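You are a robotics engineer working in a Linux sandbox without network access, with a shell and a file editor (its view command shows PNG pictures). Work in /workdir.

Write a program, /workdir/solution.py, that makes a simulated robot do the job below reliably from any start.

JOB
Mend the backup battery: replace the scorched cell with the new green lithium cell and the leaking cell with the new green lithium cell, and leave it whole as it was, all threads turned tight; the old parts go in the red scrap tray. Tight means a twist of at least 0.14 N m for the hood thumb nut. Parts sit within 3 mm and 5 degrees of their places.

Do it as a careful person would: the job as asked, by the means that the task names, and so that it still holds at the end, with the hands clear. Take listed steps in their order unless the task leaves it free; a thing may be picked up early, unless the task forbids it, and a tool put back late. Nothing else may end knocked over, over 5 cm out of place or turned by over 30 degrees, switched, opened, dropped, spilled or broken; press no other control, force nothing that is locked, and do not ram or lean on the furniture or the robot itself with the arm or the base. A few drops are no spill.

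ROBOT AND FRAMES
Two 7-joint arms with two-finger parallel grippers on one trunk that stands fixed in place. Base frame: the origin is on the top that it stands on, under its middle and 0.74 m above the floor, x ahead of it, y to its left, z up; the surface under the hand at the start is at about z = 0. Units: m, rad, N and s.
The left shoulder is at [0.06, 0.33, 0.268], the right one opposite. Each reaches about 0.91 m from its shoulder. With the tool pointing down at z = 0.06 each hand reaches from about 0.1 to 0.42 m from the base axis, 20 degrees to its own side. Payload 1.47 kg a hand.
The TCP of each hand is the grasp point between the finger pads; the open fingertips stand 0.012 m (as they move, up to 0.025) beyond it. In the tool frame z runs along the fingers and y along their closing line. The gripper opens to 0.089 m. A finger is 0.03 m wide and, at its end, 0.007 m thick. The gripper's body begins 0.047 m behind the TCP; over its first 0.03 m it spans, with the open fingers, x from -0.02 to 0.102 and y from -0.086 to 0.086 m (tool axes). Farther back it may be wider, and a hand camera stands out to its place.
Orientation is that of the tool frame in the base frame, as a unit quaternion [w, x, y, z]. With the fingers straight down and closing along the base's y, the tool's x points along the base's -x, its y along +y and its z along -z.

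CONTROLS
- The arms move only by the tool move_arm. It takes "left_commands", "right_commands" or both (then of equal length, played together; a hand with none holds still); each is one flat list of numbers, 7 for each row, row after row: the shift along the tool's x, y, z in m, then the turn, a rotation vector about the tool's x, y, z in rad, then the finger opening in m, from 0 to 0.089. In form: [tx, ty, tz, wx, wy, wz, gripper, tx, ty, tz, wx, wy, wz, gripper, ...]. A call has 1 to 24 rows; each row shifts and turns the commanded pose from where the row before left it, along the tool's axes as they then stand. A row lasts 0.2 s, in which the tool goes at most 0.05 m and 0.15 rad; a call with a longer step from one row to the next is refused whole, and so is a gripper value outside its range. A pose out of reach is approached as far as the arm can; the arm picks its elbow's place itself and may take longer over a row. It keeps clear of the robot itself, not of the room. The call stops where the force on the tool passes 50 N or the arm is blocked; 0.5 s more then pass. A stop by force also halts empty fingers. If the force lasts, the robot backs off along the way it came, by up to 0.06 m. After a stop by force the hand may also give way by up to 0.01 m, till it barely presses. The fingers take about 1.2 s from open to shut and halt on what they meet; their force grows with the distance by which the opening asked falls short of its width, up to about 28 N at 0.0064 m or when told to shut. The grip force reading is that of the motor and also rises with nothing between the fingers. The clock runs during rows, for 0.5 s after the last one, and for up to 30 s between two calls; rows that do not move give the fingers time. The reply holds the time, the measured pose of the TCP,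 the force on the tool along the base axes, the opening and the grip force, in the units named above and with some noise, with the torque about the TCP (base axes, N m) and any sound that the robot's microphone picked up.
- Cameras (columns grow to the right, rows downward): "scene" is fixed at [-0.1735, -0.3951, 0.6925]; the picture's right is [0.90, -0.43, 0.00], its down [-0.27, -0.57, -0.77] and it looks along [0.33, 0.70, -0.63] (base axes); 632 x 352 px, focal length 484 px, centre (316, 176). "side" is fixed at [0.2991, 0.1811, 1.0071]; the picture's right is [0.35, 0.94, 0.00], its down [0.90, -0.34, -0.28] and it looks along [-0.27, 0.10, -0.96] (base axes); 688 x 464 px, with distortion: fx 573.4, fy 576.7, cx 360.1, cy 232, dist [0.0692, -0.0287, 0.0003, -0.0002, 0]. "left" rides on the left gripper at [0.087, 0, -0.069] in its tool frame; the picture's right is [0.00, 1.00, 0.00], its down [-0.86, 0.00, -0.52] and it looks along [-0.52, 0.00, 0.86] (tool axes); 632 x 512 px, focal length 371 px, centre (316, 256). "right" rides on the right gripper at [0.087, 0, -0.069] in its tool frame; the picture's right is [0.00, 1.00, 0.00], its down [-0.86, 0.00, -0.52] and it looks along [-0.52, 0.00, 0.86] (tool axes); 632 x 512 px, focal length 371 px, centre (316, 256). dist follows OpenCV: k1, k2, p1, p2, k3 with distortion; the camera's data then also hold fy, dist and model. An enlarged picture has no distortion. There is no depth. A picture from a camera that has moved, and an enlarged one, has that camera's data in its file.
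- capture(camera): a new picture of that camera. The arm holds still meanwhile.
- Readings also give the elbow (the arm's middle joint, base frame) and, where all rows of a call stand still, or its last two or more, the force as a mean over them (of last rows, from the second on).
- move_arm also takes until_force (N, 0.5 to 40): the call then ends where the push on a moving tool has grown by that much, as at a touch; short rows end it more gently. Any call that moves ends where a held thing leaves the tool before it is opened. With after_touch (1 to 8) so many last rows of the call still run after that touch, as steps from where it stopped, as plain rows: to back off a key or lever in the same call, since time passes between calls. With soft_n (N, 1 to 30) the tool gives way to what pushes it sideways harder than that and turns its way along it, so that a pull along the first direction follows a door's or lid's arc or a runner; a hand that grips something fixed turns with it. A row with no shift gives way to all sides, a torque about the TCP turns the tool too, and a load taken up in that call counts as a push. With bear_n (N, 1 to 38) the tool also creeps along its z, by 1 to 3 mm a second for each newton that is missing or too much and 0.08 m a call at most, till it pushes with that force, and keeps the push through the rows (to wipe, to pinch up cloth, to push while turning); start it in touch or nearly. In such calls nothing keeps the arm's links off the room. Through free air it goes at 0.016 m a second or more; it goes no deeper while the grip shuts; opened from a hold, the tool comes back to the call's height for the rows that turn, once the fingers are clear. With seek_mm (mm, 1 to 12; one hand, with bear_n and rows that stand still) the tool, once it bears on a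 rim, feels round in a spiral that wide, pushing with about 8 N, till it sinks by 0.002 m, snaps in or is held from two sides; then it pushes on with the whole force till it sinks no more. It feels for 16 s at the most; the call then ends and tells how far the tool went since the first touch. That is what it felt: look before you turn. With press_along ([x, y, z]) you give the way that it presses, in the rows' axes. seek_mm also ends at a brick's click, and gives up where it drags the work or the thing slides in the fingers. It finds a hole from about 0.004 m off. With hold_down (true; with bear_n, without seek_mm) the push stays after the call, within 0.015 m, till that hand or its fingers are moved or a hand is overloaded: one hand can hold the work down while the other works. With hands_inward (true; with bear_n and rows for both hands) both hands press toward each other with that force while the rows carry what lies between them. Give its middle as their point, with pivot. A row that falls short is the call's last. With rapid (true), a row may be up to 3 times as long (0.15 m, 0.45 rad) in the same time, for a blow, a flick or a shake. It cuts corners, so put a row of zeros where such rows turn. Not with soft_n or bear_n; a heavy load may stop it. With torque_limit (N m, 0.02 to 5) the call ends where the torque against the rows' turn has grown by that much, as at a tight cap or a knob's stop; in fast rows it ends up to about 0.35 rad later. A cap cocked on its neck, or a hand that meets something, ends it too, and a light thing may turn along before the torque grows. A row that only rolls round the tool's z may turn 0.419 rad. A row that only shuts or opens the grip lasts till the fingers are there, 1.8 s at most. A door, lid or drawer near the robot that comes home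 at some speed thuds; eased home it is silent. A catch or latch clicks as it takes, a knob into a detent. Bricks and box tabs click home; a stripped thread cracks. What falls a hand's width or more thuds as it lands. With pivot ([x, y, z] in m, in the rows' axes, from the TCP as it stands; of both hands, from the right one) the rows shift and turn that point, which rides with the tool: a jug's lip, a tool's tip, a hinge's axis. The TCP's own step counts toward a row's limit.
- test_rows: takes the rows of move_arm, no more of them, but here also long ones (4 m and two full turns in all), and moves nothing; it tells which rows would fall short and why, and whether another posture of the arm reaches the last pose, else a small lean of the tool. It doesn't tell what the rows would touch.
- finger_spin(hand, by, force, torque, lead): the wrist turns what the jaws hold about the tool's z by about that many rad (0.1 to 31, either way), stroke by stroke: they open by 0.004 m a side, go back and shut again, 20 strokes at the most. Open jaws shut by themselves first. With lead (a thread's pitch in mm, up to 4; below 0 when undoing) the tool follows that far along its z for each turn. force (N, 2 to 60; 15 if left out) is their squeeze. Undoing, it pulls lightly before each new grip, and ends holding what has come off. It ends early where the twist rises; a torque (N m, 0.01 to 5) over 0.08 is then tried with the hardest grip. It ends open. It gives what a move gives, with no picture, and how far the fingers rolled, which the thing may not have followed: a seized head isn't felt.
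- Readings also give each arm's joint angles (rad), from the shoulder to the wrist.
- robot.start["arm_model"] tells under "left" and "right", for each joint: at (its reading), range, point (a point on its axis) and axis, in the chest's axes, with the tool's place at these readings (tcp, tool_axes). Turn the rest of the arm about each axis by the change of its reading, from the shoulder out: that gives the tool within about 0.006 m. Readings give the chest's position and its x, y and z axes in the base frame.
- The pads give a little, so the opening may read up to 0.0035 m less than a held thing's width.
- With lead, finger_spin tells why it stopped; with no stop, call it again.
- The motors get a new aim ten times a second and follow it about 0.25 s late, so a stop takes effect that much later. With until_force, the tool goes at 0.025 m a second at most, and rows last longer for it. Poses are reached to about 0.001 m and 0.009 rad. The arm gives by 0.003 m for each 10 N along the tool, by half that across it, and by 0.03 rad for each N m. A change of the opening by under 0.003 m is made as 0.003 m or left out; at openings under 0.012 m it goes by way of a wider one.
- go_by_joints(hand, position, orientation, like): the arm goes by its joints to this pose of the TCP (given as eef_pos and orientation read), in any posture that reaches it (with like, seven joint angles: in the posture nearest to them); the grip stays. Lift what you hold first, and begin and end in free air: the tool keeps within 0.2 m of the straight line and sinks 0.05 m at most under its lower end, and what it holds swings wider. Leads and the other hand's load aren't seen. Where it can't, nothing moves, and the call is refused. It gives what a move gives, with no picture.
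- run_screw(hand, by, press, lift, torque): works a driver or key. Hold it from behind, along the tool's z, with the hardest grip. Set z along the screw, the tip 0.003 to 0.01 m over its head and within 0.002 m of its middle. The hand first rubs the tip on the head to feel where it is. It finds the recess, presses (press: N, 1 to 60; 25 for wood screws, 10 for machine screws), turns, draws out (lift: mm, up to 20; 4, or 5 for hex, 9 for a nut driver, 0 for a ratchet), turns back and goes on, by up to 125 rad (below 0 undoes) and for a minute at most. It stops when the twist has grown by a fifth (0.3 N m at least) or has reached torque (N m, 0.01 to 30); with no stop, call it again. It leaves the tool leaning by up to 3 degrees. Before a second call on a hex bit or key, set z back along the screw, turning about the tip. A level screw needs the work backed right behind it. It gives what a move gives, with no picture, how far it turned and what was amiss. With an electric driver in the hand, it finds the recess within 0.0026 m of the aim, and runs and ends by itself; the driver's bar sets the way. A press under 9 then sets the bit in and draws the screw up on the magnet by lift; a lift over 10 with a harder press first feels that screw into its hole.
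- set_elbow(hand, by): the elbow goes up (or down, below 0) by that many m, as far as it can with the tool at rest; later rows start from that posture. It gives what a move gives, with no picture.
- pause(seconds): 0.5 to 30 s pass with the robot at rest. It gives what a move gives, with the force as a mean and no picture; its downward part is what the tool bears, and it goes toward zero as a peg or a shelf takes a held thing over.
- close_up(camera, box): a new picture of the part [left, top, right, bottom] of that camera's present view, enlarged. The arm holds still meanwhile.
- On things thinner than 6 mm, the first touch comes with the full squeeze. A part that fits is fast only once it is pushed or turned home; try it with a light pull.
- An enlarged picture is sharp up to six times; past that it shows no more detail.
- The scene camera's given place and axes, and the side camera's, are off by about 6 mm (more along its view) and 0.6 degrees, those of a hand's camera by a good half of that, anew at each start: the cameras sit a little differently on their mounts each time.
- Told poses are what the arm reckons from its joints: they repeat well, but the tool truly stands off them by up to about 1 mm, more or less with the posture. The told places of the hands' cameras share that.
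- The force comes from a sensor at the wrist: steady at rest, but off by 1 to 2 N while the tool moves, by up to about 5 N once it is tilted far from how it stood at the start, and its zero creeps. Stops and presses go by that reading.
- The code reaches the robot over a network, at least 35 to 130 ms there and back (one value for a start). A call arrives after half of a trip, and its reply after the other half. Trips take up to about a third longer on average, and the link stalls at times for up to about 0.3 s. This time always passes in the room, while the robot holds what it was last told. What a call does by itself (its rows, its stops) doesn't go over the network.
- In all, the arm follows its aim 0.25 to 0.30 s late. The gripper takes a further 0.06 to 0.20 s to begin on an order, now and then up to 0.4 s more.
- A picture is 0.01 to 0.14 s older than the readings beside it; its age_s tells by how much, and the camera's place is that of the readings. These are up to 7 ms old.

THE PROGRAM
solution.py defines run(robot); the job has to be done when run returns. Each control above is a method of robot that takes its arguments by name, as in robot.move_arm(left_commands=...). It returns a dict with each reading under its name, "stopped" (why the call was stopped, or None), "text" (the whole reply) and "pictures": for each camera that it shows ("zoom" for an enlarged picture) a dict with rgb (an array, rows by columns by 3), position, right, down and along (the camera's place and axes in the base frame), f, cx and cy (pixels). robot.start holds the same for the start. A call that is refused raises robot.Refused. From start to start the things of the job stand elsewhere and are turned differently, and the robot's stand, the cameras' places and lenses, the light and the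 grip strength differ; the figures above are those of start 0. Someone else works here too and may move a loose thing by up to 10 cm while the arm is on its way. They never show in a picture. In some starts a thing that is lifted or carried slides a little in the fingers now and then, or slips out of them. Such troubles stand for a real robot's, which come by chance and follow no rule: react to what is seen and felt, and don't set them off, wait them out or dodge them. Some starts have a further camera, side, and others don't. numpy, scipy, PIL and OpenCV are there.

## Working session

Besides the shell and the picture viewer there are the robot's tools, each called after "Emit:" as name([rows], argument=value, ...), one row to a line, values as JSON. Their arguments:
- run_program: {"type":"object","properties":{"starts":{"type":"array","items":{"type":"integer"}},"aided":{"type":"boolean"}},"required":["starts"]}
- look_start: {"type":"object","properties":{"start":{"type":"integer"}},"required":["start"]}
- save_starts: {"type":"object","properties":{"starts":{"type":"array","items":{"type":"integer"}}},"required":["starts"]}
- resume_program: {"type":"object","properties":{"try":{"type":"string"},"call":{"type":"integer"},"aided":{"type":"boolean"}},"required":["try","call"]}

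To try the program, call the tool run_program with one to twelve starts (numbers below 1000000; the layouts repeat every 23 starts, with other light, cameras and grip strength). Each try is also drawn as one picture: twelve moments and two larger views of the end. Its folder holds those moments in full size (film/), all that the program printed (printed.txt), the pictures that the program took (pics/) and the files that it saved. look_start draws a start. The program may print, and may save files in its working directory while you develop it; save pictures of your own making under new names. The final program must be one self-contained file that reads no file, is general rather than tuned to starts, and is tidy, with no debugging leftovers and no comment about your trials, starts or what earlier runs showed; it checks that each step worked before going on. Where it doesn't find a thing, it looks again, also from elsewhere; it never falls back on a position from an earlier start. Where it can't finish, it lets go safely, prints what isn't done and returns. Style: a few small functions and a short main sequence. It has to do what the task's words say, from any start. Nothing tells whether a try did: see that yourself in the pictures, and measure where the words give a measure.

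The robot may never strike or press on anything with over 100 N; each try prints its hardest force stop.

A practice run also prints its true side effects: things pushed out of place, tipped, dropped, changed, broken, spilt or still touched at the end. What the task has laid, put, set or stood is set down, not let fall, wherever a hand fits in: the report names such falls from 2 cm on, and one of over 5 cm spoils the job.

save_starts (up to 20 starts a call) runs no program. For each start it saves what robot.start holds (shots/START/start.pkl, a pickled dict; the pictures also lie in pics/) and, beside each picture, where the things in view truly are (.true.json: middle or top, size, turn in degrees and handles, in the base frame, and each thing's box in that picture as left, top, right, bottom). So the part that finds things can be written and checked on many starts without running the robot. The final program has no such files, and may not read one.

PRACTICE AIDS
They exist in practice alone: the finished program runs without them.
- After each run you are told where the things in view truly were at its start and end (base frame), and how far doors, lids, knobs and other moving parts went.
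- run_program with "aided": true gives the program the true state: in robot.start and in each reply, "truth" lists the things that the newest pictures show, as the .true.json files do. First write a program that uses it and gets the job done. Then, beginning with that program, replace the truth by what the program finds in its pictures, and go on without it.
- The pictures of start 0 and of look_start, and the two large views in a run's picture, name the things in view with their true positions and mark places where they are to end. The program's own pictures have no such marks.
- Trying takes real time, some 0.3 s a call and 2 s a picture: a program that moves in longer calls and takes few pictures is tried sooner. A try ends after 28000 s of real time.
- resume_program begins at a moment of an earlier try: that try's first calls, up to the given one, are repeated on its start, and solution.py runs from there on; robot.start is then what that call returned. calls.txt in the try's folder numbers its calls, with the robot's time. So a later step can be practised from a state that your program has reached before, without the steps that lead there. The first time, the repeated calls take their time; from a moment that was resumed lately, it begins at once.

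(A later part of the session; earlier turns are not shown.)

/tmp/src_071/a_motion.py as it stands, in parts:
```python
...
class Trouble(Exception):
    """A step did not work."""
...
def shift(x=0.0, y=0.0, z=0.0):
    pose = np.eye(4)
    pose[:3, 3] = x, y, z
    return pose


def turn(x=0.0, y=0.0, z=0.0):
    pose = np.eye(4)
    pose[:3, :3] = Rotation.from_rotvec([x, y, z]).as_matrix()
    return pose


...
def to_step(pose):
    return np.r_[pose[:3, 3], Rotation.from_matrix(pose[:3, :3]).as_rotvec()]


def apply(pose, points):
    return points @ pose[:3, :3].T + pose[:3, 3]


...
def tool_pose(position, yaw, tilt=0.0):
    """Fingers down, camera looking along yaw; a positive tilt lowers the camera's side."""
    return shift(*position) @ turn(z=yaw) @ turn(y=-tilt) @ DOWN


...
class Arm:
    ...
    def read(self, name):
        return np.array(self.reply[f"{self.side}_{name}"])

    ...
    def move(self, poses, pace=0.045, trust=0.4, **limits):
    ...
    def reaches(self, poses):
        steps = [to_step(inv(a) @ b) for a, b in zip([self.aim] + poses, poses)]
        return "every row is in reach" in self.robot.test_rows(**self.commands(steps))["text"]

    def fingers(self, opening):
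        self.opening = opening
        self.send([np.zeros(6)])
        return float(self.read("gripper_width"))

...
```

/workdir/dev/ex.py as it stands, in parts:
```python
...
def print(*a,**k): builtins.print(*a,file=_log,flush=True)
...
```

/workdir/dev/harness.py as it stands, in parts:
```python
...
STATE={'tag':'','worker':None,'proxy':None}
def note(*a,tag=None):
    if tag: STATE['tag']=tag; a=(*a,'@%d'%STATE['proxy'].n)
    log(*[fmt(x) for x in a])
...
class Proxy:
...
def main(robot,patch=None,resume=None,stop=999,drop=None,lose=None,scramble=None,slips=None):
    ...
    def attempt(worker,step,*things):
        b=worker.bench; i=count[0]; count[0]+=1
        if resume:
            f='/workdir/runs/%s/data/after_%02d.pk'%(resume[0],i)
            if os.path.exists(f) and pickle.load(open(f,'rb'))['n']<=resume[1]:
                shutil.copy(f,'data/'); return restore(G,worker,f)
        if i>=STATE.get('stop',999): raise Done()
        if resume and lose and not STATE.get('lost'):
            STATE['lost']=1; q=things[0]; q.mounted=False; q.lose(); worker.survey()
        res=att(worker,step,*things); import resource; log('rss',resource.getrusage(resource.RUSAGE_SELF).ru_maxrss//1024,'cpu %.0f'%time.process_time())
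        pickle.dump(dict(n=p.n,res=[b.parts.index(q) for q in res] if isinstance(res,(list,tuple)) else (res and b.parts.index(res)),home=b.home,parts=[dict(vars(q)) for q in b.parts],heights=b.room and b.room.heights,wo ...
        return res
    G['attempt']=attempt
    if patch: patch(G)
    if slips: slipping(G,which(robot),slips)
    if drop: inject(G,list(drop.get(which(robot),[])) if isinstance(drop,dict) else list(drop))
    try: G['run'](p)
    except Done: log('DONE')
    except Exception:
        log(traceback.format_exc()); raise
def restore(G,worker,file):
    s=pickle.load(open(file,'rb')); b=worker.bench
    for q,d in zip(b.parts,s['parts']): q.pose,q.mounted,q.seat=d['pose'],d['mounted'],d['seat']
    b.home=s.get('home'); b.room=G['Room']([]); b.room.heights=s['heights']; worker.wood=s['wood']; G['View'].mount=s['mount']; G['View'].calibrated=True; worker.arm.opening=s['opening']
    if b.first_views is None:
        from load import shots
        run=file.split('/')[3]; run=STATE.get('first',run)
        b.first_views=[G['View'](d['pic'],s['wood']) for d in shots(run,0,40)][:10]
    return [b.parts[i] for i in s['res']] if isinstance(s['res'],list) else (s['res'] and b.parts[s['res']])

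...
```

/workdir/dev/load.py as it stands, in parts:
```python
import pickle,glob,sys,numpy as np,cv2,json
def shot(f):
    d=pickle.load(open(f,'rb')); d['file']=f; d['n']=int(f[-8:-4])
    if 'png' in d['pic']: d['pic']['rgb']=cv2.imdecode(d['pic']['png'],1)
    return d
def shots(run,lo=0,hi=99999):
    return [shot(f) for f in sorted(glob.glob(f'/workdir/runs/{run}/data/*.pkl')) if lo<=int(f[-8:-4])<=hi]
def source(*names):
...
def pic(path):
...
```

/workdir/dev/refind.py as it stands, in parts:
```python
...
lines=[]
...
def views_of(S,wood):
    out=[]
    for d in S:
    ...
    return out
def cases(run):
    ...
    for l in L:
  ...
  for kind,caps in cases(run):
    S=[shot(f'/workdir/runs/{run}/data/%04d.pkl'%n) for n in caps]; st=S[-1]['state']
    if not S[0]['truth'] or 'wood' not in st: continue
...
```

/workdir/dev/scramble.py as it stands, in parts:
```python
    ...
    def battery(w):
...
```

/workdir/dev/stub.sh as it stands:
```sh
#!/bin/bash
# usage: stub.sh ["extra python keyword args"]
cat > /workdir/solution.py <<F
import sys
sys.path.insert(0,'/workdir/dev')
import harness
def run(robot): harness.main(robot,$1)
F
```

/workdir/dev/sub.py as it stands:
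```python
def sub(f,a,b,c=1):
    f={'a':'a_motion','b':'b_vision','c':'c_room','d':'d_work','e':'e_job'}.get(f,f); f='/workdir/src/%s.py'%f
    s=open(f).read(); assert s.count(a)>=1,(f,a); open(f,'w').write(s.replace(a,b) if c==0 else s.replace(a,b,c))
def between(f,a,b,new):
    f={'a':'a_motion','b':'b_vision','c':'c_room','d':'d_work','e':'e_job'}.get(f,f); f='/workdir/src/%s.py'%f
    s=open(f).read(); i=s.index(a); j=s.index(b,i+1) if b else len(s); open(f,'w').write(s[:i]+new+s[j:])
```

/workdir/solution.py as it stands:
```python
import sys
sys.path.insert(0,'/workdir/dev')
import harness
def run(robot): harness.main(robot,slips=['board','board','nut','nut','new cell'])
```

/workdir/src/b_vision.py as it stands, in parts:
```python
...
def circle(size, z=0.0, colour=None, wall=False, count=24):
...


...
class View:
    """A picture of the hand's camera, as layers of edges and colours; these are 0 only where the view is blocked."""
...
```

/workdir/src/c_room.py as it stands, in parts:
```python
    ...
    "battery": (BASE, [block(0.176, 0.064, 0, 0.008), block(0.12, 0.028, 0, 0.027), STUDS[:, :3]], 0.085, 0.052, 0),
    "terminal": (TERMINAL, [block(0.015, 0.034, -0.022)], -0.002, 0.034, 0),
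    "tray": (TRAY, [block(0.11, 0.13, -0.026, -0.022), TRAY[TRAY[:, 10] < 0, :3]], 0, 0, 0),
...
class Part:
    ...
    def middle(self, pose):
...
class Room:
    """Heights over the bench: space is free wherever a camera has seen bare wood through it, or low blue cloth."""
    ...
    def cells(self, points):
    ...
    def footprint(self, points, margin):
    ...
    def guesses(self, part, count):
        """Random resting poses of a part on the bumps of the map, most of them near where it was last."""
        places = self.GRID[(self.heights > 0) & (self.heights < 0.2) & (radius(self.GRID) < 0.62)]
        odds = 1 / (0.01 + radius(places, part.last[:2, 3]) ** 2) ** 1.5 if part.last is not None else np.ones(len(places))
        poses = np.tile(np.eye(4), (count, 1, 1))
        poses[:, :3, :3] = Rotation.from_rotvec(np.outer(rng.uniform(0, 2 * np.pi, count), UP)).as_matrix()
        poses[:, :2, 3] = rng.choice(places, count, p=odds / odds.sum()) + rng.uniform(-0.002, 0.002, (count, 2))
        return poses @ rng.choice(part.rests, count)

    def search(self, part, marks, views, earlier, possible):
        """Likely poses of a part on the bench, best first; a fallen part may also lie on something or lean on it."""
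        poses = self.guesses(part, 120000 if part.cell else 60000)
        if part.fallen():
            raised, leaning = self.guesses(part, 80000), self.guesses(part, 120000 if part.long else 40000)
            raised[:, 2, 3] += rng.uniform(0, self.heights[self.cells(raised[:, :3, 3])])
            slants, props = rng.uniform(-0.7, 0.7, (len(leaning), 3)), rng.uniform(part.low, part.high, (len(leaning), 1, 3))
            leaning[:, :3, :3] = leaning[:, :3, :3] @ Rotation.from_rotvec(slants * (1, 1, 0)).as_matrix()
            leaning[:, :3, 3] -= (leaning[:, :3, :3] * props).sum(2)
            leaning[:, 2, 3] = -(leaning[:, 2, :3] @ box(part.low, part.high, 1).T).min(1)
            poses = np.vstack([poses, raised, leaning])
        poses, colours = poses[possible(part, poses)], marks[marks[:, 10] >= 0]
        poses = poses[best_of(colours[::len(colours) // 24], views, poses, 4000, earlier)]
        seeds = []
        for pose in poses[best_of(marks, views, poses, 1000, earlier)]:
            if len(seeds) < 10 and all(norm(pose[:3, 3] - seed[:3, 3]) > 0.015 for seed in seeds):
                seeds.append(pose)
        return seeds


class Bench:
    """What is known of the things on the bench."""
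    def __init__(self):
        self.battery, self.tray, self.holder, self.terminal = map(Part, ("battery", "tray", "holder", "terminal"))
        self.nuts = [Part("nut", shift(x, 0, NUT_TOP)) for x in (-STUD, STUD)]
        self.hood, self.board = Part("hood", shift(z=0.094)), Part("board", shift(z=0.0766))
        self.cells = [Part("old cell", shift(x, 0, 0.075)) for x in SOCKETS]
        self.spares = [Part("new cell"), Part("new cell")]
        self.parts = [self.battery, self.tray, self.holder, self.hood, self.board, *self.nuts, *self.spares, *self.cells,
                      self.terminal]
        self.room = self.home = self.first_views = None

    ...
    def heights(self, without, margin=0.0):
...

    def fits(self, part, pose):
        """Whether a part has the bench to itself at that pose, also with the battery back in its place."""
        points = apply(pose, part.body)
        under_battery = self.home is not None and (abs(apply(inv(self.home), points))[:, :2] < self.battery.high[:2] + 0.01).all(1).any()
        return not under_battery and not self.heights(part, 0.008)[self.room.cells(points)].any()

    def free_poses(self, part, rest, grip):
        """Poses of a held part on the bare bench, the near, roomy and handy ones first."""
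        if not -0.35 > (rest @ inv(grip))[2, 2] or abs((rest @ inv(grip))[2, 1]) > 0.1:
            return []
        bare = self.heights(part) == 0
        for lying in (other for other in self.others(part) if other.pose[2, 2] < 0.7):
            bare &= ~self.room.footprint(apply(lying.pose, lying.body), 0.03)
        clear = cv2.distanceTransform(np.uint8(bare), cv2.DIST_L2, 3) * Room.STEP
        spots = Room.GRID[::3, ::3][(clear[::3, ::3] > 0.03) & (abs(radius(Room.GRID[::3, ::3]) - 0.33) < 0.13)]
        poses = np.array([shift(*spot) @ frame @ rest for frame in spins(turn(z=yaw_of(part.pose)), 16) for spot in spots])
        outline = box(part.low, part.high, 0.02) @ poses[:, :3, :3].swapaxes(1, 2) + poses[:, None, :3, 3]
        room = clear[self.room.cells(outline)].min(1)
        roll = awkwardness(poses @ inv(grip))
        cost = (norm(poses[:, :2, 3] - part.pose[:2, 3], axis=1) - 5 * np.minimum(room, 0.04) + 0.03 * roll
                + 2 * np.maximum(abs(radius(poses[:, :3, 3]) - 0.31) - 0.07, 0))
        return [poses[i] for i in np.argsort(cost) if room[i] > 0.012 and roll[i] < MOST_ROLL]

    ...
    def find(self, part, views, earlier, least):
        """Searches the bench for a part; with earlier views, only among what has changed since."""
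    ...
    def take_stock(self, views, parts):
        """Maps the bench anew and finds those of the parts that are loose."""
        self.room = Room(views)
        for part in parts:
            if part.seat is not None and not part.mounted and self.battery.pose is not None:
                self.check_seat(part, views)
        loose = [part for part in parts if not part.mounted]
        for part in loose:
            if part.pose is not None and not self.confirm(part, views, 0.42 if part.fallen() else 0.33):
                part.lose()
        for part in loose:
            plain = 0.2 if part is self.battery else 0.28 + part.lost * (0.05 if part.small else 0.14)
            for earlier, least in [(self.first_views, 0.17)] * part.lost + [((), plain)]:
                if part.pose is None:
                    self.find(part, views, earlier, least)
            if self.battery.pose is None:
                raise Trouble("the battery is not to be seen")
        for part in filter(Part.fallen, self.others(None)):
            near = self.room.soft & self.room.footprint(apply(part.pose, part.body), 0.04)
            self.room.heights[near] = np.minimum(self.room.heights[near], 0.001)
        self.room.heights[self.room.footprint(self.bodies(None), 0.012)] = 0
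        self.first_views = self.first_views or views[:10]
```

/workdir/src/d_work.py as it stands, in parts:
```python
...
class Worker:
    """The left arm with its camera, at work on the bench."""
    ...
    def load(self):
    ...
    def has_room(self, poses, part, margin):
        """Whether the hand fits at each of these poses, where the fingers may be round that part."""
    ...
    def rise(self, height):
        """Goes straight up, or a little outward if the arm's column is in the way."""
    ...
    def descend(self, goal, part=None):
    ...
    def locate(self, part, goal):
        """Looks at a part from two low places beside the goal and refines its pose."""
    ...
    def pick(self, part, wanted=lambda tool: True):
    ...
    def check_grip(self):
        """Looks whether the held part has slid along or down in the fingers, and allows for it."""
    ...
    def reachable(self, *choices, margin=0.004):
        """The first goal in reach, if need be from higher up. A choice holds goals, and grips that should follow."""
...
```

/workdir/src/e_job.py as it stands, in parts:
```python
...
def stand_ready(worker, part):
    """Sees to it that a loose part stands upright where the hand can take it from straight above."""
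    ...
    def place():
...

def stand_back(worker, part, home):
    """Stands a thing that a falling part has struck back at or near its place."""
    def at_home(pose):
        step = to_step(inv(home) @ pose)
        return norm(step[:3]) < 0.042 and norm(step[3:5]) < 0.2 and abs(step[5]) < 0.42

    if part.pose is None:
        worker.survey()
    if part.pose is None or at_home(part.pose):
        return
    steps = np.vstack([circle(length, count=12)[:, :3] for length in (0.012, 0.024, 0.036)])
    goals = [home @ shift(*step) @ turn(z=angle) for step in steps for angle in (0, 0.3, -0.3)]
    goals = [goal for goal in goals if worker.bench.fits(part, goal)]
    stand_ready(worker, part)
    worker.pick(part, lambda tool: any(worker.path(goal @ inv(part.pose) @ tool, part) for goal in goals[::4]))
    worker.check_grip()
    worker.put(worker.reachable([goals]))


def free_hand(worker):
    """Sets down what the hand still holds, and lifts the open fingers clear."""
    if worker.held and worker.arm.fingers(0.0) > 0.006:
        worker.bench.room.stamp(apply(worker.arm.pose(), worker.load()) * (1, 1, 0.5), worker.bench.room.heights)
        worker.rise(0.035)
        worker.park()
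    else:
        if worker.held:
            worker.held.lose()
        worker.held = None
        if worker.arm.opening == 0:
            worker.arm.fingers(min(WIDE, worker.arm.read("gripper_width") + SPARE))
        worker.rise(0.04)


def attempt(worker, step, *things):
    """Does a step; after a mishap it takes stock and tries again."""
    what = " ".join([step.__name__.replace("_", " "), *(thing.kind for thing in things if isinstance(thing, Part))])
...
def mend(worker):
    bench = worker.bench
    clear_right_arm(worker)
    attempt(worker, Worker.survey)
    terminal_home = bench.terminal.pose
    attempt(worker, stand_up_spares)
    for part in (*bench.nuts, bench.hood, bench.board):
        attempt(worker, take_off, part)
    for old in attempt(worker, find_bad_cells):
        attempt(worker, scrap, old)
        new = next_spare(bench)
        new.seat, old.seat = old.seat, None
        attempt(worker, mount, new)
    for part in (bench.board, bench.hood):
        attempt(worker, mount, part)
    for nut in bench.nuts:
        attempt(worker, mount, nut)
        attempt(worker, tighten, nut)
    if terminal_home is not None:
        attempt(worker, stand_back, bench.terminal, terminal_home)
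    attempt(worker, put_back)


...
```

```bash
cd /workdir && export PYTHONPATH=dev:$PYTHONPATH && python3 - <<'E'
from sub import *
sub('c','''*self.nuts, *self.spares, *self.cells,
                      self.terminal]
''','''*self.nuts, *self.spares, *self.cells]
''')
sub('c','''return poses @ rng.choice(part.rests, count)''','''return poses @ rng.choice(part.rests if part.lost or part.cell else [part.upright], count)''')
sub('c','''120000 if part.cell else 60000''','''120000 if part.small else 60000''')
sub('c','''[(self.first_views, 0.17)] * part.lost +''','''[(self.first_views, 0.17)] * (part.lost and part is not self.terminal) +''')
between('c','''    def fits(self''','''    def free_poses(self''','''    def fits(self, part, pose):
        """Whether a part has the bench to itself at that pose, also with the battery back in its place."""
        points, taken = apply(pose, part.body), self.heights(part, 0.008) > 0
        if self.home is not None:
            taken |= self.room.footprint(apply(self.home, self.battery.body), 0.012)
        return not taken[self.room.cells(points)].any()

''')
between('e','''def stand_back(''','''def free_hand(''','''def stand_back(worker, part, home):
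    """Stands a thing that is tipped or pushed away back at or near its place."""
    def at_home():
        step = to_step(inv(home) @ part.pose)
        return norm(step[:3]) < 0.042 and norm(step[3:5]) < 0.3 and abs(step[5]) < 0.45

    if part.pose is None:
        raise Trouble(f"the {part.kind} is not to be seen")
    if not at_home():
        stand_ready(worker, part)
    if not at_home():
        steps = np.vstack([circle(length, count=12)[:, :3] for length in (0.01, 0.022, 0.034)])
        goals = [home @ shift(*step) @ turn(z=angle) for step in steps for angle in (0, 0.3, -0.3)]
        goals = [goal for goal in goals if worker.bench.fits(part, goal)]
        worker.pick(part, lambda tool: worker.has_room(np.array(goals) @ inv(part.pose) @ tool, part, 0.004).any())
        worker.check_grip()
        worker.put(worker.reachable([goals]))
        worker.locate(part, worker.arm.aim)
    if not at_home():
        raise Trouble(f"the {part.kind} is not in its place")


def tidy_up(worker):
    """If a part has fallen, sees to the light terminal that it may have struck; then puts the battery back."""
    bench, terminal, home = worker.bench, worker.bench.terminal, worker.bench.terminal.pose
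    try:
        if home is not None and any(part.lost for part in bench.parts):
            terminal.lost = True
            bench.parts.append(terminal)
            attempt(worker, Worker.survey)
            attempt(worker, stand_back, terminal, home)
    finally:
        attempt(worker, put_back)


''')
sub('e','''    terminal_home = bench.terminal.pose
''','''    bench.find(bench.terminal, bench.first_views, (), 0.33)
''')
sub('e','''    if terminal_home is not None:
        attempt(worker, stand_back, bench.terminal, terminal_home)
    attempt(worker, put_back)''','''    tidy_up(worker)''')
sub('e','''    try:
        if home is not None and any(part.lost for part in bench.parts):
            terminal.lost = True
            bench.parts.append(terminal)
            attempt(worker, Worker.survey)
            attempt(worker, stand_back, terminal, home)
    finally:
        attempt(worker, put_back)
''','''    if home is not None and any(part.lost for part in bench.parts):
        terminal.lost = True
        bench.parts.append(terminal)
        attempt(worker, Worker.survey)
        attempt(worker, stand_back, terminal, home)
    attempt(worker, put_back)
''')
s=open('dev/harness.py').read()
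s=s.replace("q.pose,q.mounted,q.seat=d['pose'],d['mounted'],d['seat']","q.pose,q.mounted,q.seat,q.lost=d['pose'],d['mounted'],d['seat'],d['lost']")
s=s.replace("pickle.load(open(f,'rb'))['n']<=resume[1]:","pickle.load(open(f,'rb'))['n']<=resume[1] and not (i>3 and step.__name__=='survey'):").replace("            f='/workdir/runs/%s/data/after_%02d.pk'%(resume[0],i)\n","            f='/workdir/runs/%s/data/after_%02d.pk'%(resume[0],i)\n")
s=s.replace("b.room=G['Room']([]); b.room.heights=s['heights'];","b.room=G['Room']([]); b.room.heights=s['heights']; worker.arm.aim=worker.arm.pose();")
open('dev/harness.py','w').write(s)
E
cat > /tmp/t_tfind.py <<'E'
import sys; runs=sys.argv[1:]; sys.argv=sys.argv[:1]; exec(open('/workdir/dev/refind.py').read())
for run in runs:
    S=[d for d in shots(run,0,70) if d['tag']=='survey'][:10]; s=pickle.load(open(f'/workdir/runs/{run}/data/after_00.pk','rb')); View.mount=s['mount']
    V=views_of(S,s['wood']); b=Bench(); b.room=Room([]); b.room.heights=s['heights']; b.first_views=V
    for p,q in zip(b.parts,s['parts']): p.pose,p.mounted,p.seat=q['pose'],q['mounted'],q['seat']
    lines.clear(); t=b.terminal; b.find(t,V,(),0.33); T=[o for d in S for o in d['truth'] if 'terminal' in o['name']][0]
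    print(run,t.pose is not None and ((t.middle(t.pose)-T['centre'])*1000).round(1),' | '.join(lines),flush=True)
    home=t.pose; b.parts.append(t); t.lost=True
    for kind,caps in list(cases(run))[-1:]*(home is not None):
        S=[shot(f'/workdir/runs/{run}/data/%04d.pkl'%n) for n in caps]; st=S[-1]['state']; V=views_of(S,st['wood'])
        for p,(k,pose,m,seat) in zip(b.parts,st['parts']): p.pose,p.mounted,p.seat=pose,m,seat
        lines.clear(); b.take_stock(V,[t]); T=[o for d in S for o in d['truth'] if 'terminal' in o['name']][0]
        print('   later',T['tilt'],T['yaw'],t.pose is not None and (((t.middle(t.pose)-T['centre'])*1000).round(1),to_step(inv(home)@t.pose)[3:].round(2)),' | '.join(lines),flush=True)
E
(python3 /tmp/t_tfind.py 071_start728 071_start730 071_start731 071_start734 068_start722 068_start701 > /tmp/a.txt 2>&1 & python3 /tmp/t_tfind.py 071_start735 071_start736 071_start738 071_start745 068_start707 068_start715 >/tmp/b.txt 2>&1; wait); cat /tmp/a.txt /tmp/b.txt | cut -c1-200; for s in 728 730 745; do grep "===== put back" runs/071_start$s/log.txt; done
```

```text
071_start728 [-1.  -0.5 -0.7] (187 201 10 up1.0: 0.50) (184 200 8 up1.0: 0.38) (188 199 9 up1.0: 0.31) | q0.50
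   later 48 -113.0 (array([ 0.2, -0.6, -0.3]), array([-0.19, -0.83, -0.28])) q0.53
071_start730 [-0.6  1.5 -0.3] (191 196 11 up1.0: 0.46) (208 -275 14 up1.0: 0.27) (183 196 8 up1.0: 0.21) | q0.49
   later 90 -106.0 (array([ 0.6,  0.7, -0.1]), array([ 0.17,  1.59, -0.16])) q0.64
071_start731 [-1.   0.8 -0.9] (187 303 10 up1.0: 0.55) (206 -180 11 up1.0: 0.26) (249 -180 12 up1.0: 0.26) | q0.55
   later 0 -92.0 (array([-0.9,  0.8, -0.7]), array([0.  , 0.  , 0.02])) q0.48
071_start734 [-0.4 -0.5 -0.2] (188 201 11 up1.0: 0.54) (188 199 11 up1.0: 0.48) (393 106 14 up1.0: 0.02) | q0.54
   later 0 -92.0 (array([-0.2, -0.5, -0. ]), array([0., 0., 0.])) q0.54
068_start722 [-0.3 -1.2 -0.5] (188 251 10 up1.0: 0.55) (184 251 11 up1.0: 0.43) (250 -231 14 up1.0: 0.29) | q0.55
   later 90 -92.0 (array([ 1.1, -1.9,  1.9]), array([-0.07, -1.6 ,  0.04])) q0.62
068_start701 [-0.8  0.5 -0.5] (187 302 11 up1.0: 0.48) (249 -174 14 up1.0: 0.28) (206 -179 12 up1.0: 0.26) | q0.49
   later 0 -92.0 (array([-1.1,  0.4, -0.9]), array([ 0.  ,  0.  , -0.02])) q0.55
071_start735 [-0.1  0.2 -1.1] (188 202 10 up1.0: 0.48) (188 207 10 up1.0: 0.39) (188 198 14 up1.0: 0.36) | q0.48
   later 0 -92.0 (array([-0.2,  0.1, -1.2]), array([ 0.,  0., -0.])) q0.53
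071_start736 [-0.7 -0.8 -0.6] (187 301 10 up1.0: 0.55) (188 307 10 up1.0: 0.42) (249 -176 14 up1.0: 0.28) | q0.55
   later 0 -92.0 (array([-0.6, -0.8, -0.6]), array([ 0.,  0., -0.])) q0.55
071_start738 [ 0.6  0.4 -0.5] (189 302 10 up1.0: 0.49) (208 -175 14 up1.0: 0.27) (250 -180 14 up1.0: 0.27) | q0.54
   later 0 -92.0 (array([ 0.6,  0.3, -0.6]), array([ 0.  ,  0.  , -0.01])) q0.57
071_start745 [-0.4  0.3 -0.3] (188 252 11 up1.0: 0.55) (250 -225 14 up1.0: 0.28) (207 -230 12 up1.0: 0.28) | q0.55
   later 90 -128.0 (array([ 0.7, -0.2,  0.7]), array([ 0.52,  1.51, -0.52])) q0.19 | (207 322 9 up0.0: 0.46) (197 302 10 up0.0: 0.42) (198 298 16 up0.8: 0.41) | q0.57
068_start707 [-1.2  1.  -0.4] (191 195 11 up1.0: 0.47) (206 -276 12 up1.0: 0.26) (199 186 11 up1.0: 0.18) | q0.50
   later 90 -24.0 (array([-0.8,  0.4,  0.4]), array([-0.94,  1.36,  0.94])) q0.34 | (163 187 8 up0.0: 0.61) (162 186 7 up0.0: 0.52) (164 185 8 up1.0: 0.47) | q0.62
068_start715 [-1.6 -0.  -0.9] (186 302 10 up1.0: 0.54) (186 297 10 up1.0: 0.43) (249 -180 13 up1.0: 0.27) | q0.54
   later 90 -86.0 (array([ 1.3, -1.5,  6.4]), array([-0.05, -1.58,  0.23])) q0.50
===== put back 0 @1689
===== put back 0 @1510
===== put back 0 @1423
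```

```bash
cd /workdir && cat >> dev/harness.py <<'E'

def knock_test(G):
    def mend(w):
        b=w.bench; R=np.random.default_rng(STATE['n']); shift,tool_pose=G['shift'],G['tool_pose']
        G['clear_right_arm'](w); G['attempt'](w,G['Worker'].survey); b.find(b.terminal,b.first_views,(),0.33)
        p=b.terminal.pose[:3,3].copy(); w.arm.fingers(0.0); done=False
        b.room.heights[b.room.footprint(G['apply'](b.terminal.pose,b.terminal.body),0.014)]=0
        for k in range(60):
            a=R.uniform(-0.5,0.5)+np.pi*(R.uniform()<0.75); d=np.array([np.cos(a),np.sin(a),0]); side=np.array([-d[1],d[0],0])*R.uniform(-0.008,0.008); L=R.uniform(0.006,0.02); yaw=R.uniform(0,6.28)
            way=np.array([tool_pose((*(p+side+d*t)[:2],0.041),yaw) for t in (-0.032,L-0.015)])
            path=w.has_room(way,None,0.002).all() and w.path(way[0])
            if path and w.arm.reaches(path+[way[1]]):
                w.descend(way[0]); w.arm.move([way[1]],pace=0.02); w.rise(0.05); note('KNOCKED',a,L); break
        b.nuts[0].lost=True; G['tidy_up'](w)
    G['mend']=mend
E
sed -i 's/^    if patch: patch(G)/    STATE["n"]=which(robot)\n    if patch: patch(G)/' dev/harness.py; dev/stub.sh "patch=harness.knock_test"
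```

```text
(no output)
```

Emit:
run_program(starts=[751,753,754,757,758,759,762,768], aided=true)

```text
start 751: the program ran to its end; ended at 526 s after 379 calls; force stops 0; side effects: none; picture: runs/072_start751/film.png
truly, at the start (base frame, m): backup battery base middle [0.281, 0.09, 0.054], turned -72.0 degrees; green lithium cell middle [0.267, 0.133, 0.043], turned -72.0 degrees; green lithium cell middle [0.15, 0.251, 0.009], turned -79.0 degrees; green lithium cell middle [0.286, 0.076, 0.043], turned -72.0 degrees; green lithium cell middle [0.25, 0.392, 0.009], turned 165.0 degrees; grey battery hood middle [0.281, 0.09, 0.082], turned -72.0 degrees; hood thumb nut middle [0.258, 0.161, 0.1], turned -72.0 degrees; hood thumb nut middle [0.304, 0.02, 0.1], turned -72.0 degrees; scorched cell middle [0.276, 0.104, 0.043], turned -72.0 degrees; leaking cell middle [0.295, 0.047, 0.043], turned -72.0 degrees; red scrap tray top [0.236, -0.091, 0.004], turned 87.0 degrees; battery leaflet middle [0.478, 0.089, 0.133], turned -95.0 degrees; blue cloth middle [0.431, 0.425, 0.022], its own corners [[0.35, 0.464, 0.009], [0.375, 0.434, 0.001], [0.477, 0.326, 0.001], [0.423, 0.507, 0.006]], 21% lying open; new cell holder middle [0.216, 0.309, 0.01], turned -96.0 degrees; red scrap tray middle [0.236, -0.091, 0.014], turned -93.0 degrees; teal t-shirt middle [0.479, -0.283, 0.035], its own corners (two of the hem, then the upper outer ends) [[0.56, -0.288, 0.002], [0.484, -0.306, 0.001], [0.463, -0.185, 0.001], [0.54, -0.356, 0.003]], the middle of its top edge [0.387, -0.231, 0.002], 17% lying open
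truly, at the end (base frame, m): backup battery base middle [0.281, 0.09, 0.054], turned -72.0 degrees; green lithium cell middle [0.267, 0.133, 0.043], turned -72.0 degrees; green lithium cell middle [0.15, 0.251, 0.009], turned -79.0 degrees; green lithium cell middle [0.286, 0.076, 0.043], turned -72.0 degrees; green lithium cell middle [0.25, 0.392, 0.009], turned 165.0 degrees; grey battery hood middle [0.281, 0.09, 0.082], turned -72.0 degrees; hood thumb nut middle [0.258, 0.161, 0.1], turned -72.0 degrees; hood thumb nut middle [0.304, 0.02, 0.1], turned -72.0 degrees; scorched cell middle [0.276, 0.104, 0.043], turned -72.0 degrees; leaking cell middle [0.295, 0.047, 0.043], turned -72.0 degrees; red scrap tray top [0.236, -0.091, 0.004], turned 87.0 degrees; six pole terminal middle [0.198, 0.201, 0.011], turned -92.0 degrees; folded teal t-shirt middle [0.293, -0.511, 0.031], turned -89.0 degrees; new cell holder middle [0.216, 0.309, 0.01], turned -96.0 degrees; folded teal t-shirt middle [0.301, -0.506, 0.01], turned -91.0 degrees; relay box middle [0.228, -0.298, 0.013], turned -90.0 degrees
stand back terminal: the fingers missed the terminal
stand back terminal: the arm stopped: out of reach
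The battery is mended.

start 753: the program ran to its end; ended at 345 s after 236 calls; force stops 0; side effects: none; picture: runs/072_start753/film.png
truly, at the start (base frame, m): backup battery base middle [0.288, 0.159, 0.054], turned -91.0 degrees; green lithium cell middle [0.289, 0.204, 0.043], turned -91.0 degrees; green lithium cell middle [0.192, 0.228, 0.009], turned 118.0 degrees; green lithium cell middle [0.288, 0.144, 0.043], turned -91.0 degrees; green lithium cell middle [0.241, 0.288, 0.009], turned 16.0 degrees; red contact board middle [0.288, 0.159, 0.083], turned -91.0 degrees; grey battery hood middle [0.288, 0.159, 0.082], turned -91.0 degrees; hood thumb nut middle [0.289, 0.233, 0.1], turned -91.0 degrees; hood thumb nut middle [0.287, 0.085, 0.1], turned -91.0 degrees; scorched cell middle [0.288, 0.174, 0.043], turned -91.0 degrees; leaking cell middle [0.287, 0.114, 0.043], turned -91.0 degrees; red scrap tray top [0.135, -0.041, 0.004], turned -176.0 degrees; battery leaflet middle [0.438, 0.058, 0.133], turned -90.0 degrees; blue cloth middle [0.431, 0.425, 0.022], its own corners [[0.35, 0.464, 0.009], [0.375, 0.434, 0.001], [0.477, 0.326, 0.001], [0.423, 0.507, 0.006]], 21% lying open; new cell holder middle [0.209, 0.365, 0.01], turned -74.0 degrees; six pole terminal middle [0.192, 0.194, 0.011], turned -95.0 degrees
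truly, at the end (base frame, m): backup battery base middle [0.288, 0.159, 0.054], turned -91.0 degrees; green lithium cell middle [0.289, 0.204, 0.043], turned -91.0 degrees; green lithium cell middle [0.187, 0.237, 0.009], turned -62.0 degrees; green lithium cell middle [0.288, 0.144, 0.043], turned -91.0 degrees; green lithium cell middle [0.241, 0.288, 0.009], turned 16.0 degrees; grey battery hood middle [0.288, 0.159, 0.082], turned -91.0 degrees; hood thumb nut middle [0.289, 0.233, 0.1], turned -91.0 degrees; hood thumb nut middle [0.287, 0.085, 0.1], turned -91.0 degrees; scorched cell middle [0.288, 0.174, 0.043], turned -91.0 degrees; red scrap tray top [0.135, -0.041, 0.004], turned -176.0 degrees; six pole terminal middle [0.179, 0.176, 0.011], turned -77.0 degrees; folded teal t-shirt middle [0.293, -0.511, 0.031], turned -89.0 degrees; folded teal t-shirt middle [0.301, -0.506, 0.01], turned -91.0 degrees; relay box middle [0.228, -0.298, 0.013], turned -90.0 degrees; battery leaflet middle [0.438, 0.058, 0.133], turned -90.0 degrees; teal t-shirt middle [0.479, -0.283, 0.035], its own corners (two of the hem, then the upper outer ends) [[0.56, -0.288, 0.002], [0.484, -0.306, 0.001], [0.463, -0.185, 0.001], [0.54, -0.356, 0.003]], the middle of its top edge [0.387, -0.231, 0.002], 17% lying open
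The battery is mended.

start 754: the program ran to its end; ended at 152 s after 128 calls; force stops 0; side effects: none; picture: runs/072_start754/film.png
truly, at the start (base frame, m): backup battery base middle [0.111, 0.163, 0.054], turned -114.0 degrees; green lithium cell middle [0.111, 0.462, 0.009], turned 85.0 degrees; green lithium cell middle [0.236, 0.473, 0.033], turned 112.0 degrees; grey battery hood middle [0.111, 0.163, 0.082], turned -114.0 degrees; hood thumb nut middle [0.141, 0.231, 0.1], turned -114.0 degrees; hood thumb nut middle [0.081, 0.095, 0.1], turned -114.0 degrees; red scrap tray top [0.203, -0.029, 0.004], turned 87.0 degrees; battery leaflet middle [0.464, 0.165, 0.133], turned -94.0 degrees; blue cloth middle [0.43, 0.525, 0.022], its own corners [[0.35, 0.565, 0.009], [0.375, 0.535, 0.001], [0.477, 0.426, 0.001], [0.423, 0.607, 0.006]], 21% lying open; teal t-shirt middle [0.479, -0.183, 0.035], its own corners (two of the hem, then the upper outer ends) [[0.56, -0.187, 0.002], [0.484, -0.206, 0.001], [0.463, -0.084, 0.001], [0.54, -0.256, 0.003]], the middle of its top edge [0.387, -0.13, 0.002], 17% lying open; new cell holder middle [0.183, 0.42, 0.01], turned -95.0 degrees; six pole terminal middle [0.188, 0.302, 0.011], turned -92.0 degrees; red scrap tray middle [0.203, -0.029, 0.014], turned -93.0 degrees
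truly, at the end (base frame, m): backup battery base middle [0.111, 0.163, 0.054], turned -114.0 degrees; green lithium cell middle [0.129, 0.204, 0.043], turned -114.0 degrees; green lithium cell middle [0.111, 0.462, 0.009], turned 85.0 degrees; green lithium cell middle [0.105, 0.149, 0.043], turned -114.0 degrees; green lithium cell middle [0.236, 0.473, 0.033], turned 112.0 degrees; red contact board middle [0.111, 0.163, 0.083], turned -114.0 degrees; grey battery hood middle [0.111, 0.163, 0.082], turned -114.0 degrees; hood thumb nut middle [0.141, 0.231, 0.1], turned -114.0 degrees; hood thumb nut middle [0.081, 0.095, 0.1], turned -114.0 degrees; scorched cell middle [0.117, 0.177, 0.043], turned -114.0 degrees; leaking cell middle [0.092, 0.122, 0.043], turned -114.0 degrees; red scrap tray top [0.203, -0.029, 0.004], turned 87.0 degrees; folded teal t-shirt middle [0.293, -0.411, 0.031], turned -89.0 degrees; relay box middle [0.228, -0.198, 0.013], turned -90.0 degrees; folded teal t-shirt middle [0.301, -0.406, 0.01], turned -91.0 degrees; red scrap tray middle [0.203, -0.029, 0.014], turned -93.0 degrees
The battery is mended.

start 757: the program ran to its end; ended at 308 s after 209 calls; force stops 0; side effects: none; picture: runs/072_start757/film.png
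truly, at the start (base frame, m): backup battery base middle [0.111, 0.162, 0.054], turned -81.0 degrees; green lithium cell middle [0.104, 0.207, 0.043], turned -81.0 degrees; green lithium cell middle [0.226, 0.397, 0.033], turned 171.0 degrees; green lithium cell middle [0.113, 0.147, 0.043], turned -81.0 degrees; green lithium cell middle [0.227, 0.279, 0.033], turned 66.0 degrees; red contact board middle [0.111, 0.162, 0.083], turned -81.0 degrees; grey battery hood middle [0.111, 0.162, 0.082], turned -81.0 degrees; hood thumb nut middle [0.1, 0.235, 0.1], turned -81.0 degrees; hood thumb nut middle [0.122, 0.089, 0.1], turned -81.0 degrees; scorched cell middle [0.109, 0.177, 0.043], turned -81.0 degrees; leaking cell middle [0.118, 0.118, 0.043], turned -81.0 degrees; red scrap tray top [0.221, -0.12, 0.004], turned 152.0 degrees; battery leaflet middle [0.448, 0.078, 0.133], turned -85.0 degrees; blue cloth middle [0.43, 0.425, 0.022], its own corners [[0.35, 0.465, 0.009], [0.375, 0.435, 0.001], [0.477, 0.326, 0.001], [0.423, 0.507, 0.006]], 21% lying open; red scrap tray middle [0.221, -0.12, 0.014], turned -28.0 degrees; six pole terminal middle [0.188, 0.202, 0.011], turned -92.0 degrees
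truly, at the end (base frame, m): backup battery base middle [0.111, 0.162, 0.054], turned -81.0 degrees; green lithium cell middle [0.104, 0.207, 0.043], turned -81.0 degrees; green lithium cell middle [0.226, 0.397, 0.033], turned 171.0 degrees; green lithium cell middle [0.113, 0.147, 0.043], turned -81.0 degrees; green lithium cell middle [0.227, 0.279, 0.033], turned 66.0 degrees; red contact board middle [0.111, 0.162, 0.083], turned -81.0 degrees; grey battery hood middle [0.111, 0.162, 0.082], turned -81.0 degrees; hood thumb nut middle [0.1, 0.235, 0.1], turned -81.0 degrees; hood thumb nut middle [0.122, 0.089, 0.1], turned -81.0 degrees; scorched cell middle [0.109, 0.177, 0.043], turned -81.0 degrees; leaking cell middle [0.118, 0.118, 0.043], turned -81.0 degrees; red scrap tray top [0.221, -0.12, 0.004], turned 152.0 degrees; six pole terminal middle [0.198, 0.201, 0.011], turned -92.0 degrees; folded teal t-shirt middle [0.293, -0.511, 0.031], turned -89.0 degrees; folded teal t-shirt middle [0.302, -0.506, 0.01], turned -91.0 degrees; new cell holder middle [0.158, 0.345, 0.01], turned -84.0 degrees
The battery is mended.

start 758: the program ran to its end; ended at 346 s after 237 calls; force stops 0; side effects: none; picture: runs/072_start758/film.png
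truly, at the start (base frame, m): backup battery base middle [0.278, 0.083, 0.054], turned -82.0 degrees; green lithium cell middle [0.272, 0.128, 0.043], turned -82.0 degrees; green lithium cell middle [0.13, 0.259, 0.009], turned -84.0 degrees; green lithium cell middle [0.28, 0.069, 0.043], turned -82.0 degrees; green lithium cell middle [0.261, 0.347, 0.009], turned -91.0 degrees; red contact board middle [0.278, 0.083, 0.083], turned -82.0 degrees; grey battery hood middle [0.278, 0.083, 0.082], turned -82.0 degrees; hood thumb nut middle [0.268, 0.157, 0.1], turned -82.0 degrees; hood thumb nut middle [0.288, 0.01, 0.1], turned -82.0 degrees; scorched cell middle [0.276, 0.098, 0.043], turned -82.0 degrees; leaking cell middle [0.284, 0.039, 0.043], turned -82.0 degrees; red scrap tray top [0.135, -0.054, 0.004], turned -16.0 degrees; battery leaflet middle [0.448, 0.048, 0.133], turned -90.0 degrees; teal t-shirt middle [0.479, -0.283, 0.035], its own corners (two of the hem, then the upper outer ends) [[0.56, -0.287, 0.002], [0.484, -0.306, 0.001], [0.463, -0.184, 0.001], [0.54, -0.356, 0.003]], the middle of its top edge [0.387, -0.23, 0.002], 17% lying open; blue cloth middle [0.43, 0.425, 0.022], its own corners [[0.35, 0.465, 0.009], [0.375, 0.435, 0.001], [0.477, 0.326, 0.001], [0.423, 0.507, 0.006]], 21% lying open; new cell holder middle [0.198, 0.304, 0.01], turned -91.0 degrees
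truly, at the end (base frame, m): backup battery base middle [0.278, 0.083, 0.054], turned -82.0 degrees; green lithium cell middle [0.272, 0.128, 0.043], turned -82.0 degrees; green lithium cell middle [0.13, 0.259, 0.009], turned -84.0 degrees; green lithium cell middle [0.28, 0.069, 0.043], turned -82.0 degrees; green lithium cell middle [0.261, 0.347, 0.009], turned -91.0 degrees; grey battery hood middle [0.278, 0.083, 0.082], turned -82.0 degrees; hood thumb nut middle [0.268, 0.157, 0.1], turned -82.0 degrees; hood thumb nut middle [0.288, 0.01, 0.1], turned -82.0 degrees; scorched cell middle [0.276, 0.098, 0.043], turned -82.0 degrees; leaking cell middle [0.284, 0.039, 0.043], turned -82.0 degrees; red scrap tray top [0.135, -0.054, 0.004], turned -16.0 degrees; six pole terminal middle [0.179, 0.203, 0.011], turned -75.0 degrees; folded teal t-shirt middle [0.293, -0.511, 0.031], turned -89.0 degrees; new cell holder middle [0.198, 0.304, 0.01], turned -91.0 degrees; folded teal t-shirt middle [0.302, -0.506, 0.01], turned -91.0 degrees; relay box middle [0.228, -0.298, 0.013], turned -90.0 degrees
The battery is mended.

start 759: the program ran to its end; ended at 160 s after 105 calls; force stops 0; side effects: none; picture: runs/072_start759/film.png
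truly, at the start (base frame, m): backup battery base middle [0.161, 0.168, 0.054], turned -100.0 degrees; green lithium cell middle [0.207, 0.379, 0.033], turned 14.0 degrees; green lithium cell middle [0.131, 0.492, 0.033], turned -34.0 degrees; red contact board middle [0.161, 0.168, 0.083], turned -100.0 degrees; grey battery hood middle [0.161, 0.168, 0.082], turned -100.0 degrees; hood thumb nut middle [0.174, 0.241, 0.1], turned -100.0 degrees; hood thumb nut middle [0.148, 0.095, 0.1], turned -100.0 degrees; red scrap tray top [0.232, -0.02, 0.004], turned 86.0 degrees; blue cloth middle [0.431, 0.525, 0.022], its own corners [[0.35, 0.564, 0.009], [0.375, 0.534, 0.001], [0.477, 0.426, 0.001], [0.423, 0.607, 0.006]], 21% lying open; new cell holder middle [0.225, 0.473, 0.01], turned -83.0 degrees; battery leaflet middle [0.428, 0.209, 0.133], turned -91.0 degrees; teal t-shirt middle [0.479, -0.183, 0.035], its own corners (two of the hem, then the upper outer ends) [[0.56, -0.188, 0.002], [0.484, -0.206, 0.001], [0.463, -0.085, 0.001], [0.54, -0.256, 0.003]], the middle of its top edge [0.387, -0.131, 0.002], 17% lying open; six pole terminal middle [0.188, 0.302, 0.011], turned -92.0 degrees; red scrap tray middle [0.232, -0.02, 0.014], turned -94.0 degrees; relay box middle [0.228, -0.198, 0.013], turned -90.0 degrees
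truly, at the end (base frame, m): backup battery base middle [0.161, 0.168, 0.054], turned -100.0 degrees; green lithium cell middle [0.207, 0.379, 0.033], turned 14.0 degrees; green lithium cell middle [0.131, 0.492, 0.033], turned -34.0 degrees; red contact board middle [0.161, 0.168, 0.083], turned -100.0 degrees; grey battery hood middle [0.161, 0.168, 0.082], turned -100.0 degrees; hood thumb nut middle [0.174, 0.241, 0.1], turned -100.0 degrees; hood thumb nut middle [0.148, 0.095, 0.1], turned -100.0 degrees; leaking cell middle [0.153, 0.124, 0.043], turned -100.0 degrees; red scrap tray top [0.232, -0.02, 0.004], turned 86.0 degrees; folded teal t-shirt middle [0.293, -0.411, 0.031], turned -89.0 degrees; relay box middle [0.228, -0.198, 0.013], turned -90.0 degrees; red scrap tray middle [0.232, -0.02, 0.014], turned -94.0 degrees; folded teal t-shirt middle [0.301, -0.406, 0.01], turned -91.0 degrees; teal t-shirt middle [0.479, -0.183, 0.035], its own corners (two of the hem, then the upper outer ends) [[0.56, -0.188, 0.002], [0.484, -0.206, 0.001], [0.463, -0.085, 0.001], [0.54, -0.256, 0.003]], the middle of its top edge [0.387, -0.131, 0.002], 17% lying open; purple gel jar middle [0.048, -0.098, 0.023], turned -11.0 degrees; battery leaflet middle [0.428, 0.209, 0.133], turned -91.0 degrees
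The battery is mended.

start 762: the program ran to its end; ended at 152 s after 120 calls; force stops 0; side effects: none; picture: runs/072_start762/film.png
truly, at the start (base frame, m): backup battery base middle [0.318, 0.258, 0.054], turned -94.0 degrees; green lithium cell middle [0.321, 0.303, 0.043], turned -94.0 degrees; green lithium cell middle [0.186, 0.469, 0.039], turned -100.0 degrees; green lithium cell middle [0.316, 0.243, 0.043], turned -94.0 degrees; green lithium cell middle [0.234, 0.374, 0.033], turned -132.0 degrees; red contact board middle [0.318, 0.258, 0.083], turned -94.0 degrees; grey battery hood middle [0.318, 0.258, 0.082], turned -94.0 degrees; hood thumb nut middle [0.323, 0.332, 0.1], turned -94.0 degrees; hood thumb nut middle [0.312, 0.184, 0.1], turned -94.0 degrees; scorched cell middle [0.319, 0.273, 0.043], turned -94.0 degrees; leaking cell middle [0.314, 0.213, 0.043], turned -94.0 degrees; red scrap tray top [0.247, 0.013, 0.004], turned 128.0 degrees; blue cloth middle [0.431, 0.525, 0.022], its own corners [[0.35, 0.564, 0.009], [0.375, 0.534, 0.001], [0.477, 0.426, 0.001], [0.423, 0.607, 0.006]], 21% lying open; battery leaflet middle [0.48, 0.209, 0.133], turned -89.0 degrees; teal t-shirt middle [0.479, -0.183, 0.035], its own corners (two of the hem, then the upper outer ends) [[0.56, -0.188, 0.002], [0.484, -0.206, 0.001], [0.463, -0.085, 0.001], [0.54, -0.256, 0.003]], the middle of its top edge [0.387, -0.131, 0.002], 17% lying open; new cell holder middle [0.182, 0.445, 0.01], turned -100.0 degrees
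truly, at the end (base frame, m): backup battery base middle [0.318, 0.258, 0.054], turned -94.0 degrees; green lithium cell middle [0.321, 0.303, 0.043], turned -94.0 degrees; green lithium cell middle [0.186, 0.469, 0.039], turned -100.0 degrees; green lithium cell middle [0.316, 0.243, 0.043], turned -94.0 degrees; green lithium cell middle [0.234, 0.374, 0.033], turned -132.0 degrees; red contact board middle [0.318, 0.258, 0.083], turned -94.0 degrees; grey battery hood middle [0.318, 0.258, 0.082], turned -94.0 degrees; hood thumb nut middle [0.323, 0.332, 0.1], turned -94.0 degrees; hood thumb nut middle [0.312, 0.184, 0.1], turned -94.0 degrees; scorched cell middle [0.319, 0.273, 0.043], turned -94.0 degrees; leaking cell middle [0.314, 0.213, 0.043], turned -94.0 degrees; red scrap tray top [0.247, 0.013, 0.004], turned 128.0 degrees; folded teal t-shirt middle [0.293, -0.411, 0.031], turned -89.0 degrees; relay box middle [0.228, -0.198, 0.013], turned -90.0 degrees; folded teal t-shirt middle [0.301, -0.406, 0.01], turned -91.0 degrees; red scrap tray middle [0.247, 0.013, 0.014], turned -52.0 degrees
The battery is mended.

start 768: the program ran to its end; ended at 125 s after 119 calls; force stops 0; side effects: none; picture: runs/072_start768/film.png
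truly, at the start (base frame, m): backup battery base middle [0.083, 0.149, 0.054], turned -106.0 degrees; green lithium cell middle [0.095, 0.193, 0.043], turned -106.0 degrees; green lithium cell middle [0.235, 0.35, 0.033], turned 143.0 degrees; green lithium cell middle [0.079, 0.135, 0.043], turned -106.0 degrees; green lithium cell middle [0.189, 0.41, 0.039], turned -130.0 degrees; red contact board middle [0.083, 0.149, 0.083], turned -106.0 degrees; grey battery hood middle [0.083, 0.149, 0.082], turned -106.0 degrees; hood thumb nut middle [0.103, 0.221, 0.1], turned -106.0 degrees; hood thumb nut middle [0.063, 0.078, 0.1], turned -106.0 degrees; scorched cell middle [0.087, 0.164, 0.043], turned -106.0 degrees; leaking cell middle [0.071, 0.106, 0.043], turned -106.0 degrees; red scrap tray top [0.268, -0.038, 0.004], turned 68.0 degrees; battery leaflet middle [0.5, 0.107, 0.133], turned -94.0 degrees; blue cloth middle [0.43, 0.475, 0.022], its own corners [[0.35, 0.515, 0.009], [0.375, 0.485, 0.001], [0.477, 0.376, 0.001], [0.423, 0.557, 0.006]], 21% lying open; red scrap tray middle [0.268, -0.038, 0.014], turned -112.0 degrees; new cell holder middle [0.167, 0.4, 0.01], turned -81.0 degrees
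truly, at the end (base frame, m): backup battery base middle [0.083, 0.149, 0.054], turned -106.0 degrees; green lithium cell middle [0.095, 0.193, 0.043], turned -106.0 degrees; green lithium cell middle [0.235, 0.35, 0.033], turned 143.0 degrees; green lithium cell middle [0.079, 0.135, 0.043], turned -106.0 degrees; green lithium cell middle [0.189, 0.41, 0.039], turned -130.0 degrees; red contact board middle [0.083, 0.149, 0.083], turned -106.0 degrees; grey battery hood middle [0.083, 0.149, 0.082], turned -106.0 degrees; hood thumb nut middle [0.103, 0.221, 0.1], turned -106.0 degrees; hood thumb nut middle [0.063, 0.078, 0.1], turned -106.0 degrees; scorched cell middle [0.087, 0.164, 0.043], turned -106.0 degrees; leaking cell middle [0.071, 0.106, 0.043], turned -106.0 degrees; red scrap tray top [0.268, -0.038, 0.004], turned 68.0 degrees; folded teal t-shirt middle [0.293, -0.461, 0.031], turned -89.0 degrees; red scrap tray middle [0.268, -0.038, 0.014], turned -112.0 degrees; folded teal t-shirt middle [0.301, -0.456, 0.01], turned -91.0 degrees; relay box middle [0.228, -0.248, 0.013], turned -90.0 degrees
The battery is mended.
```

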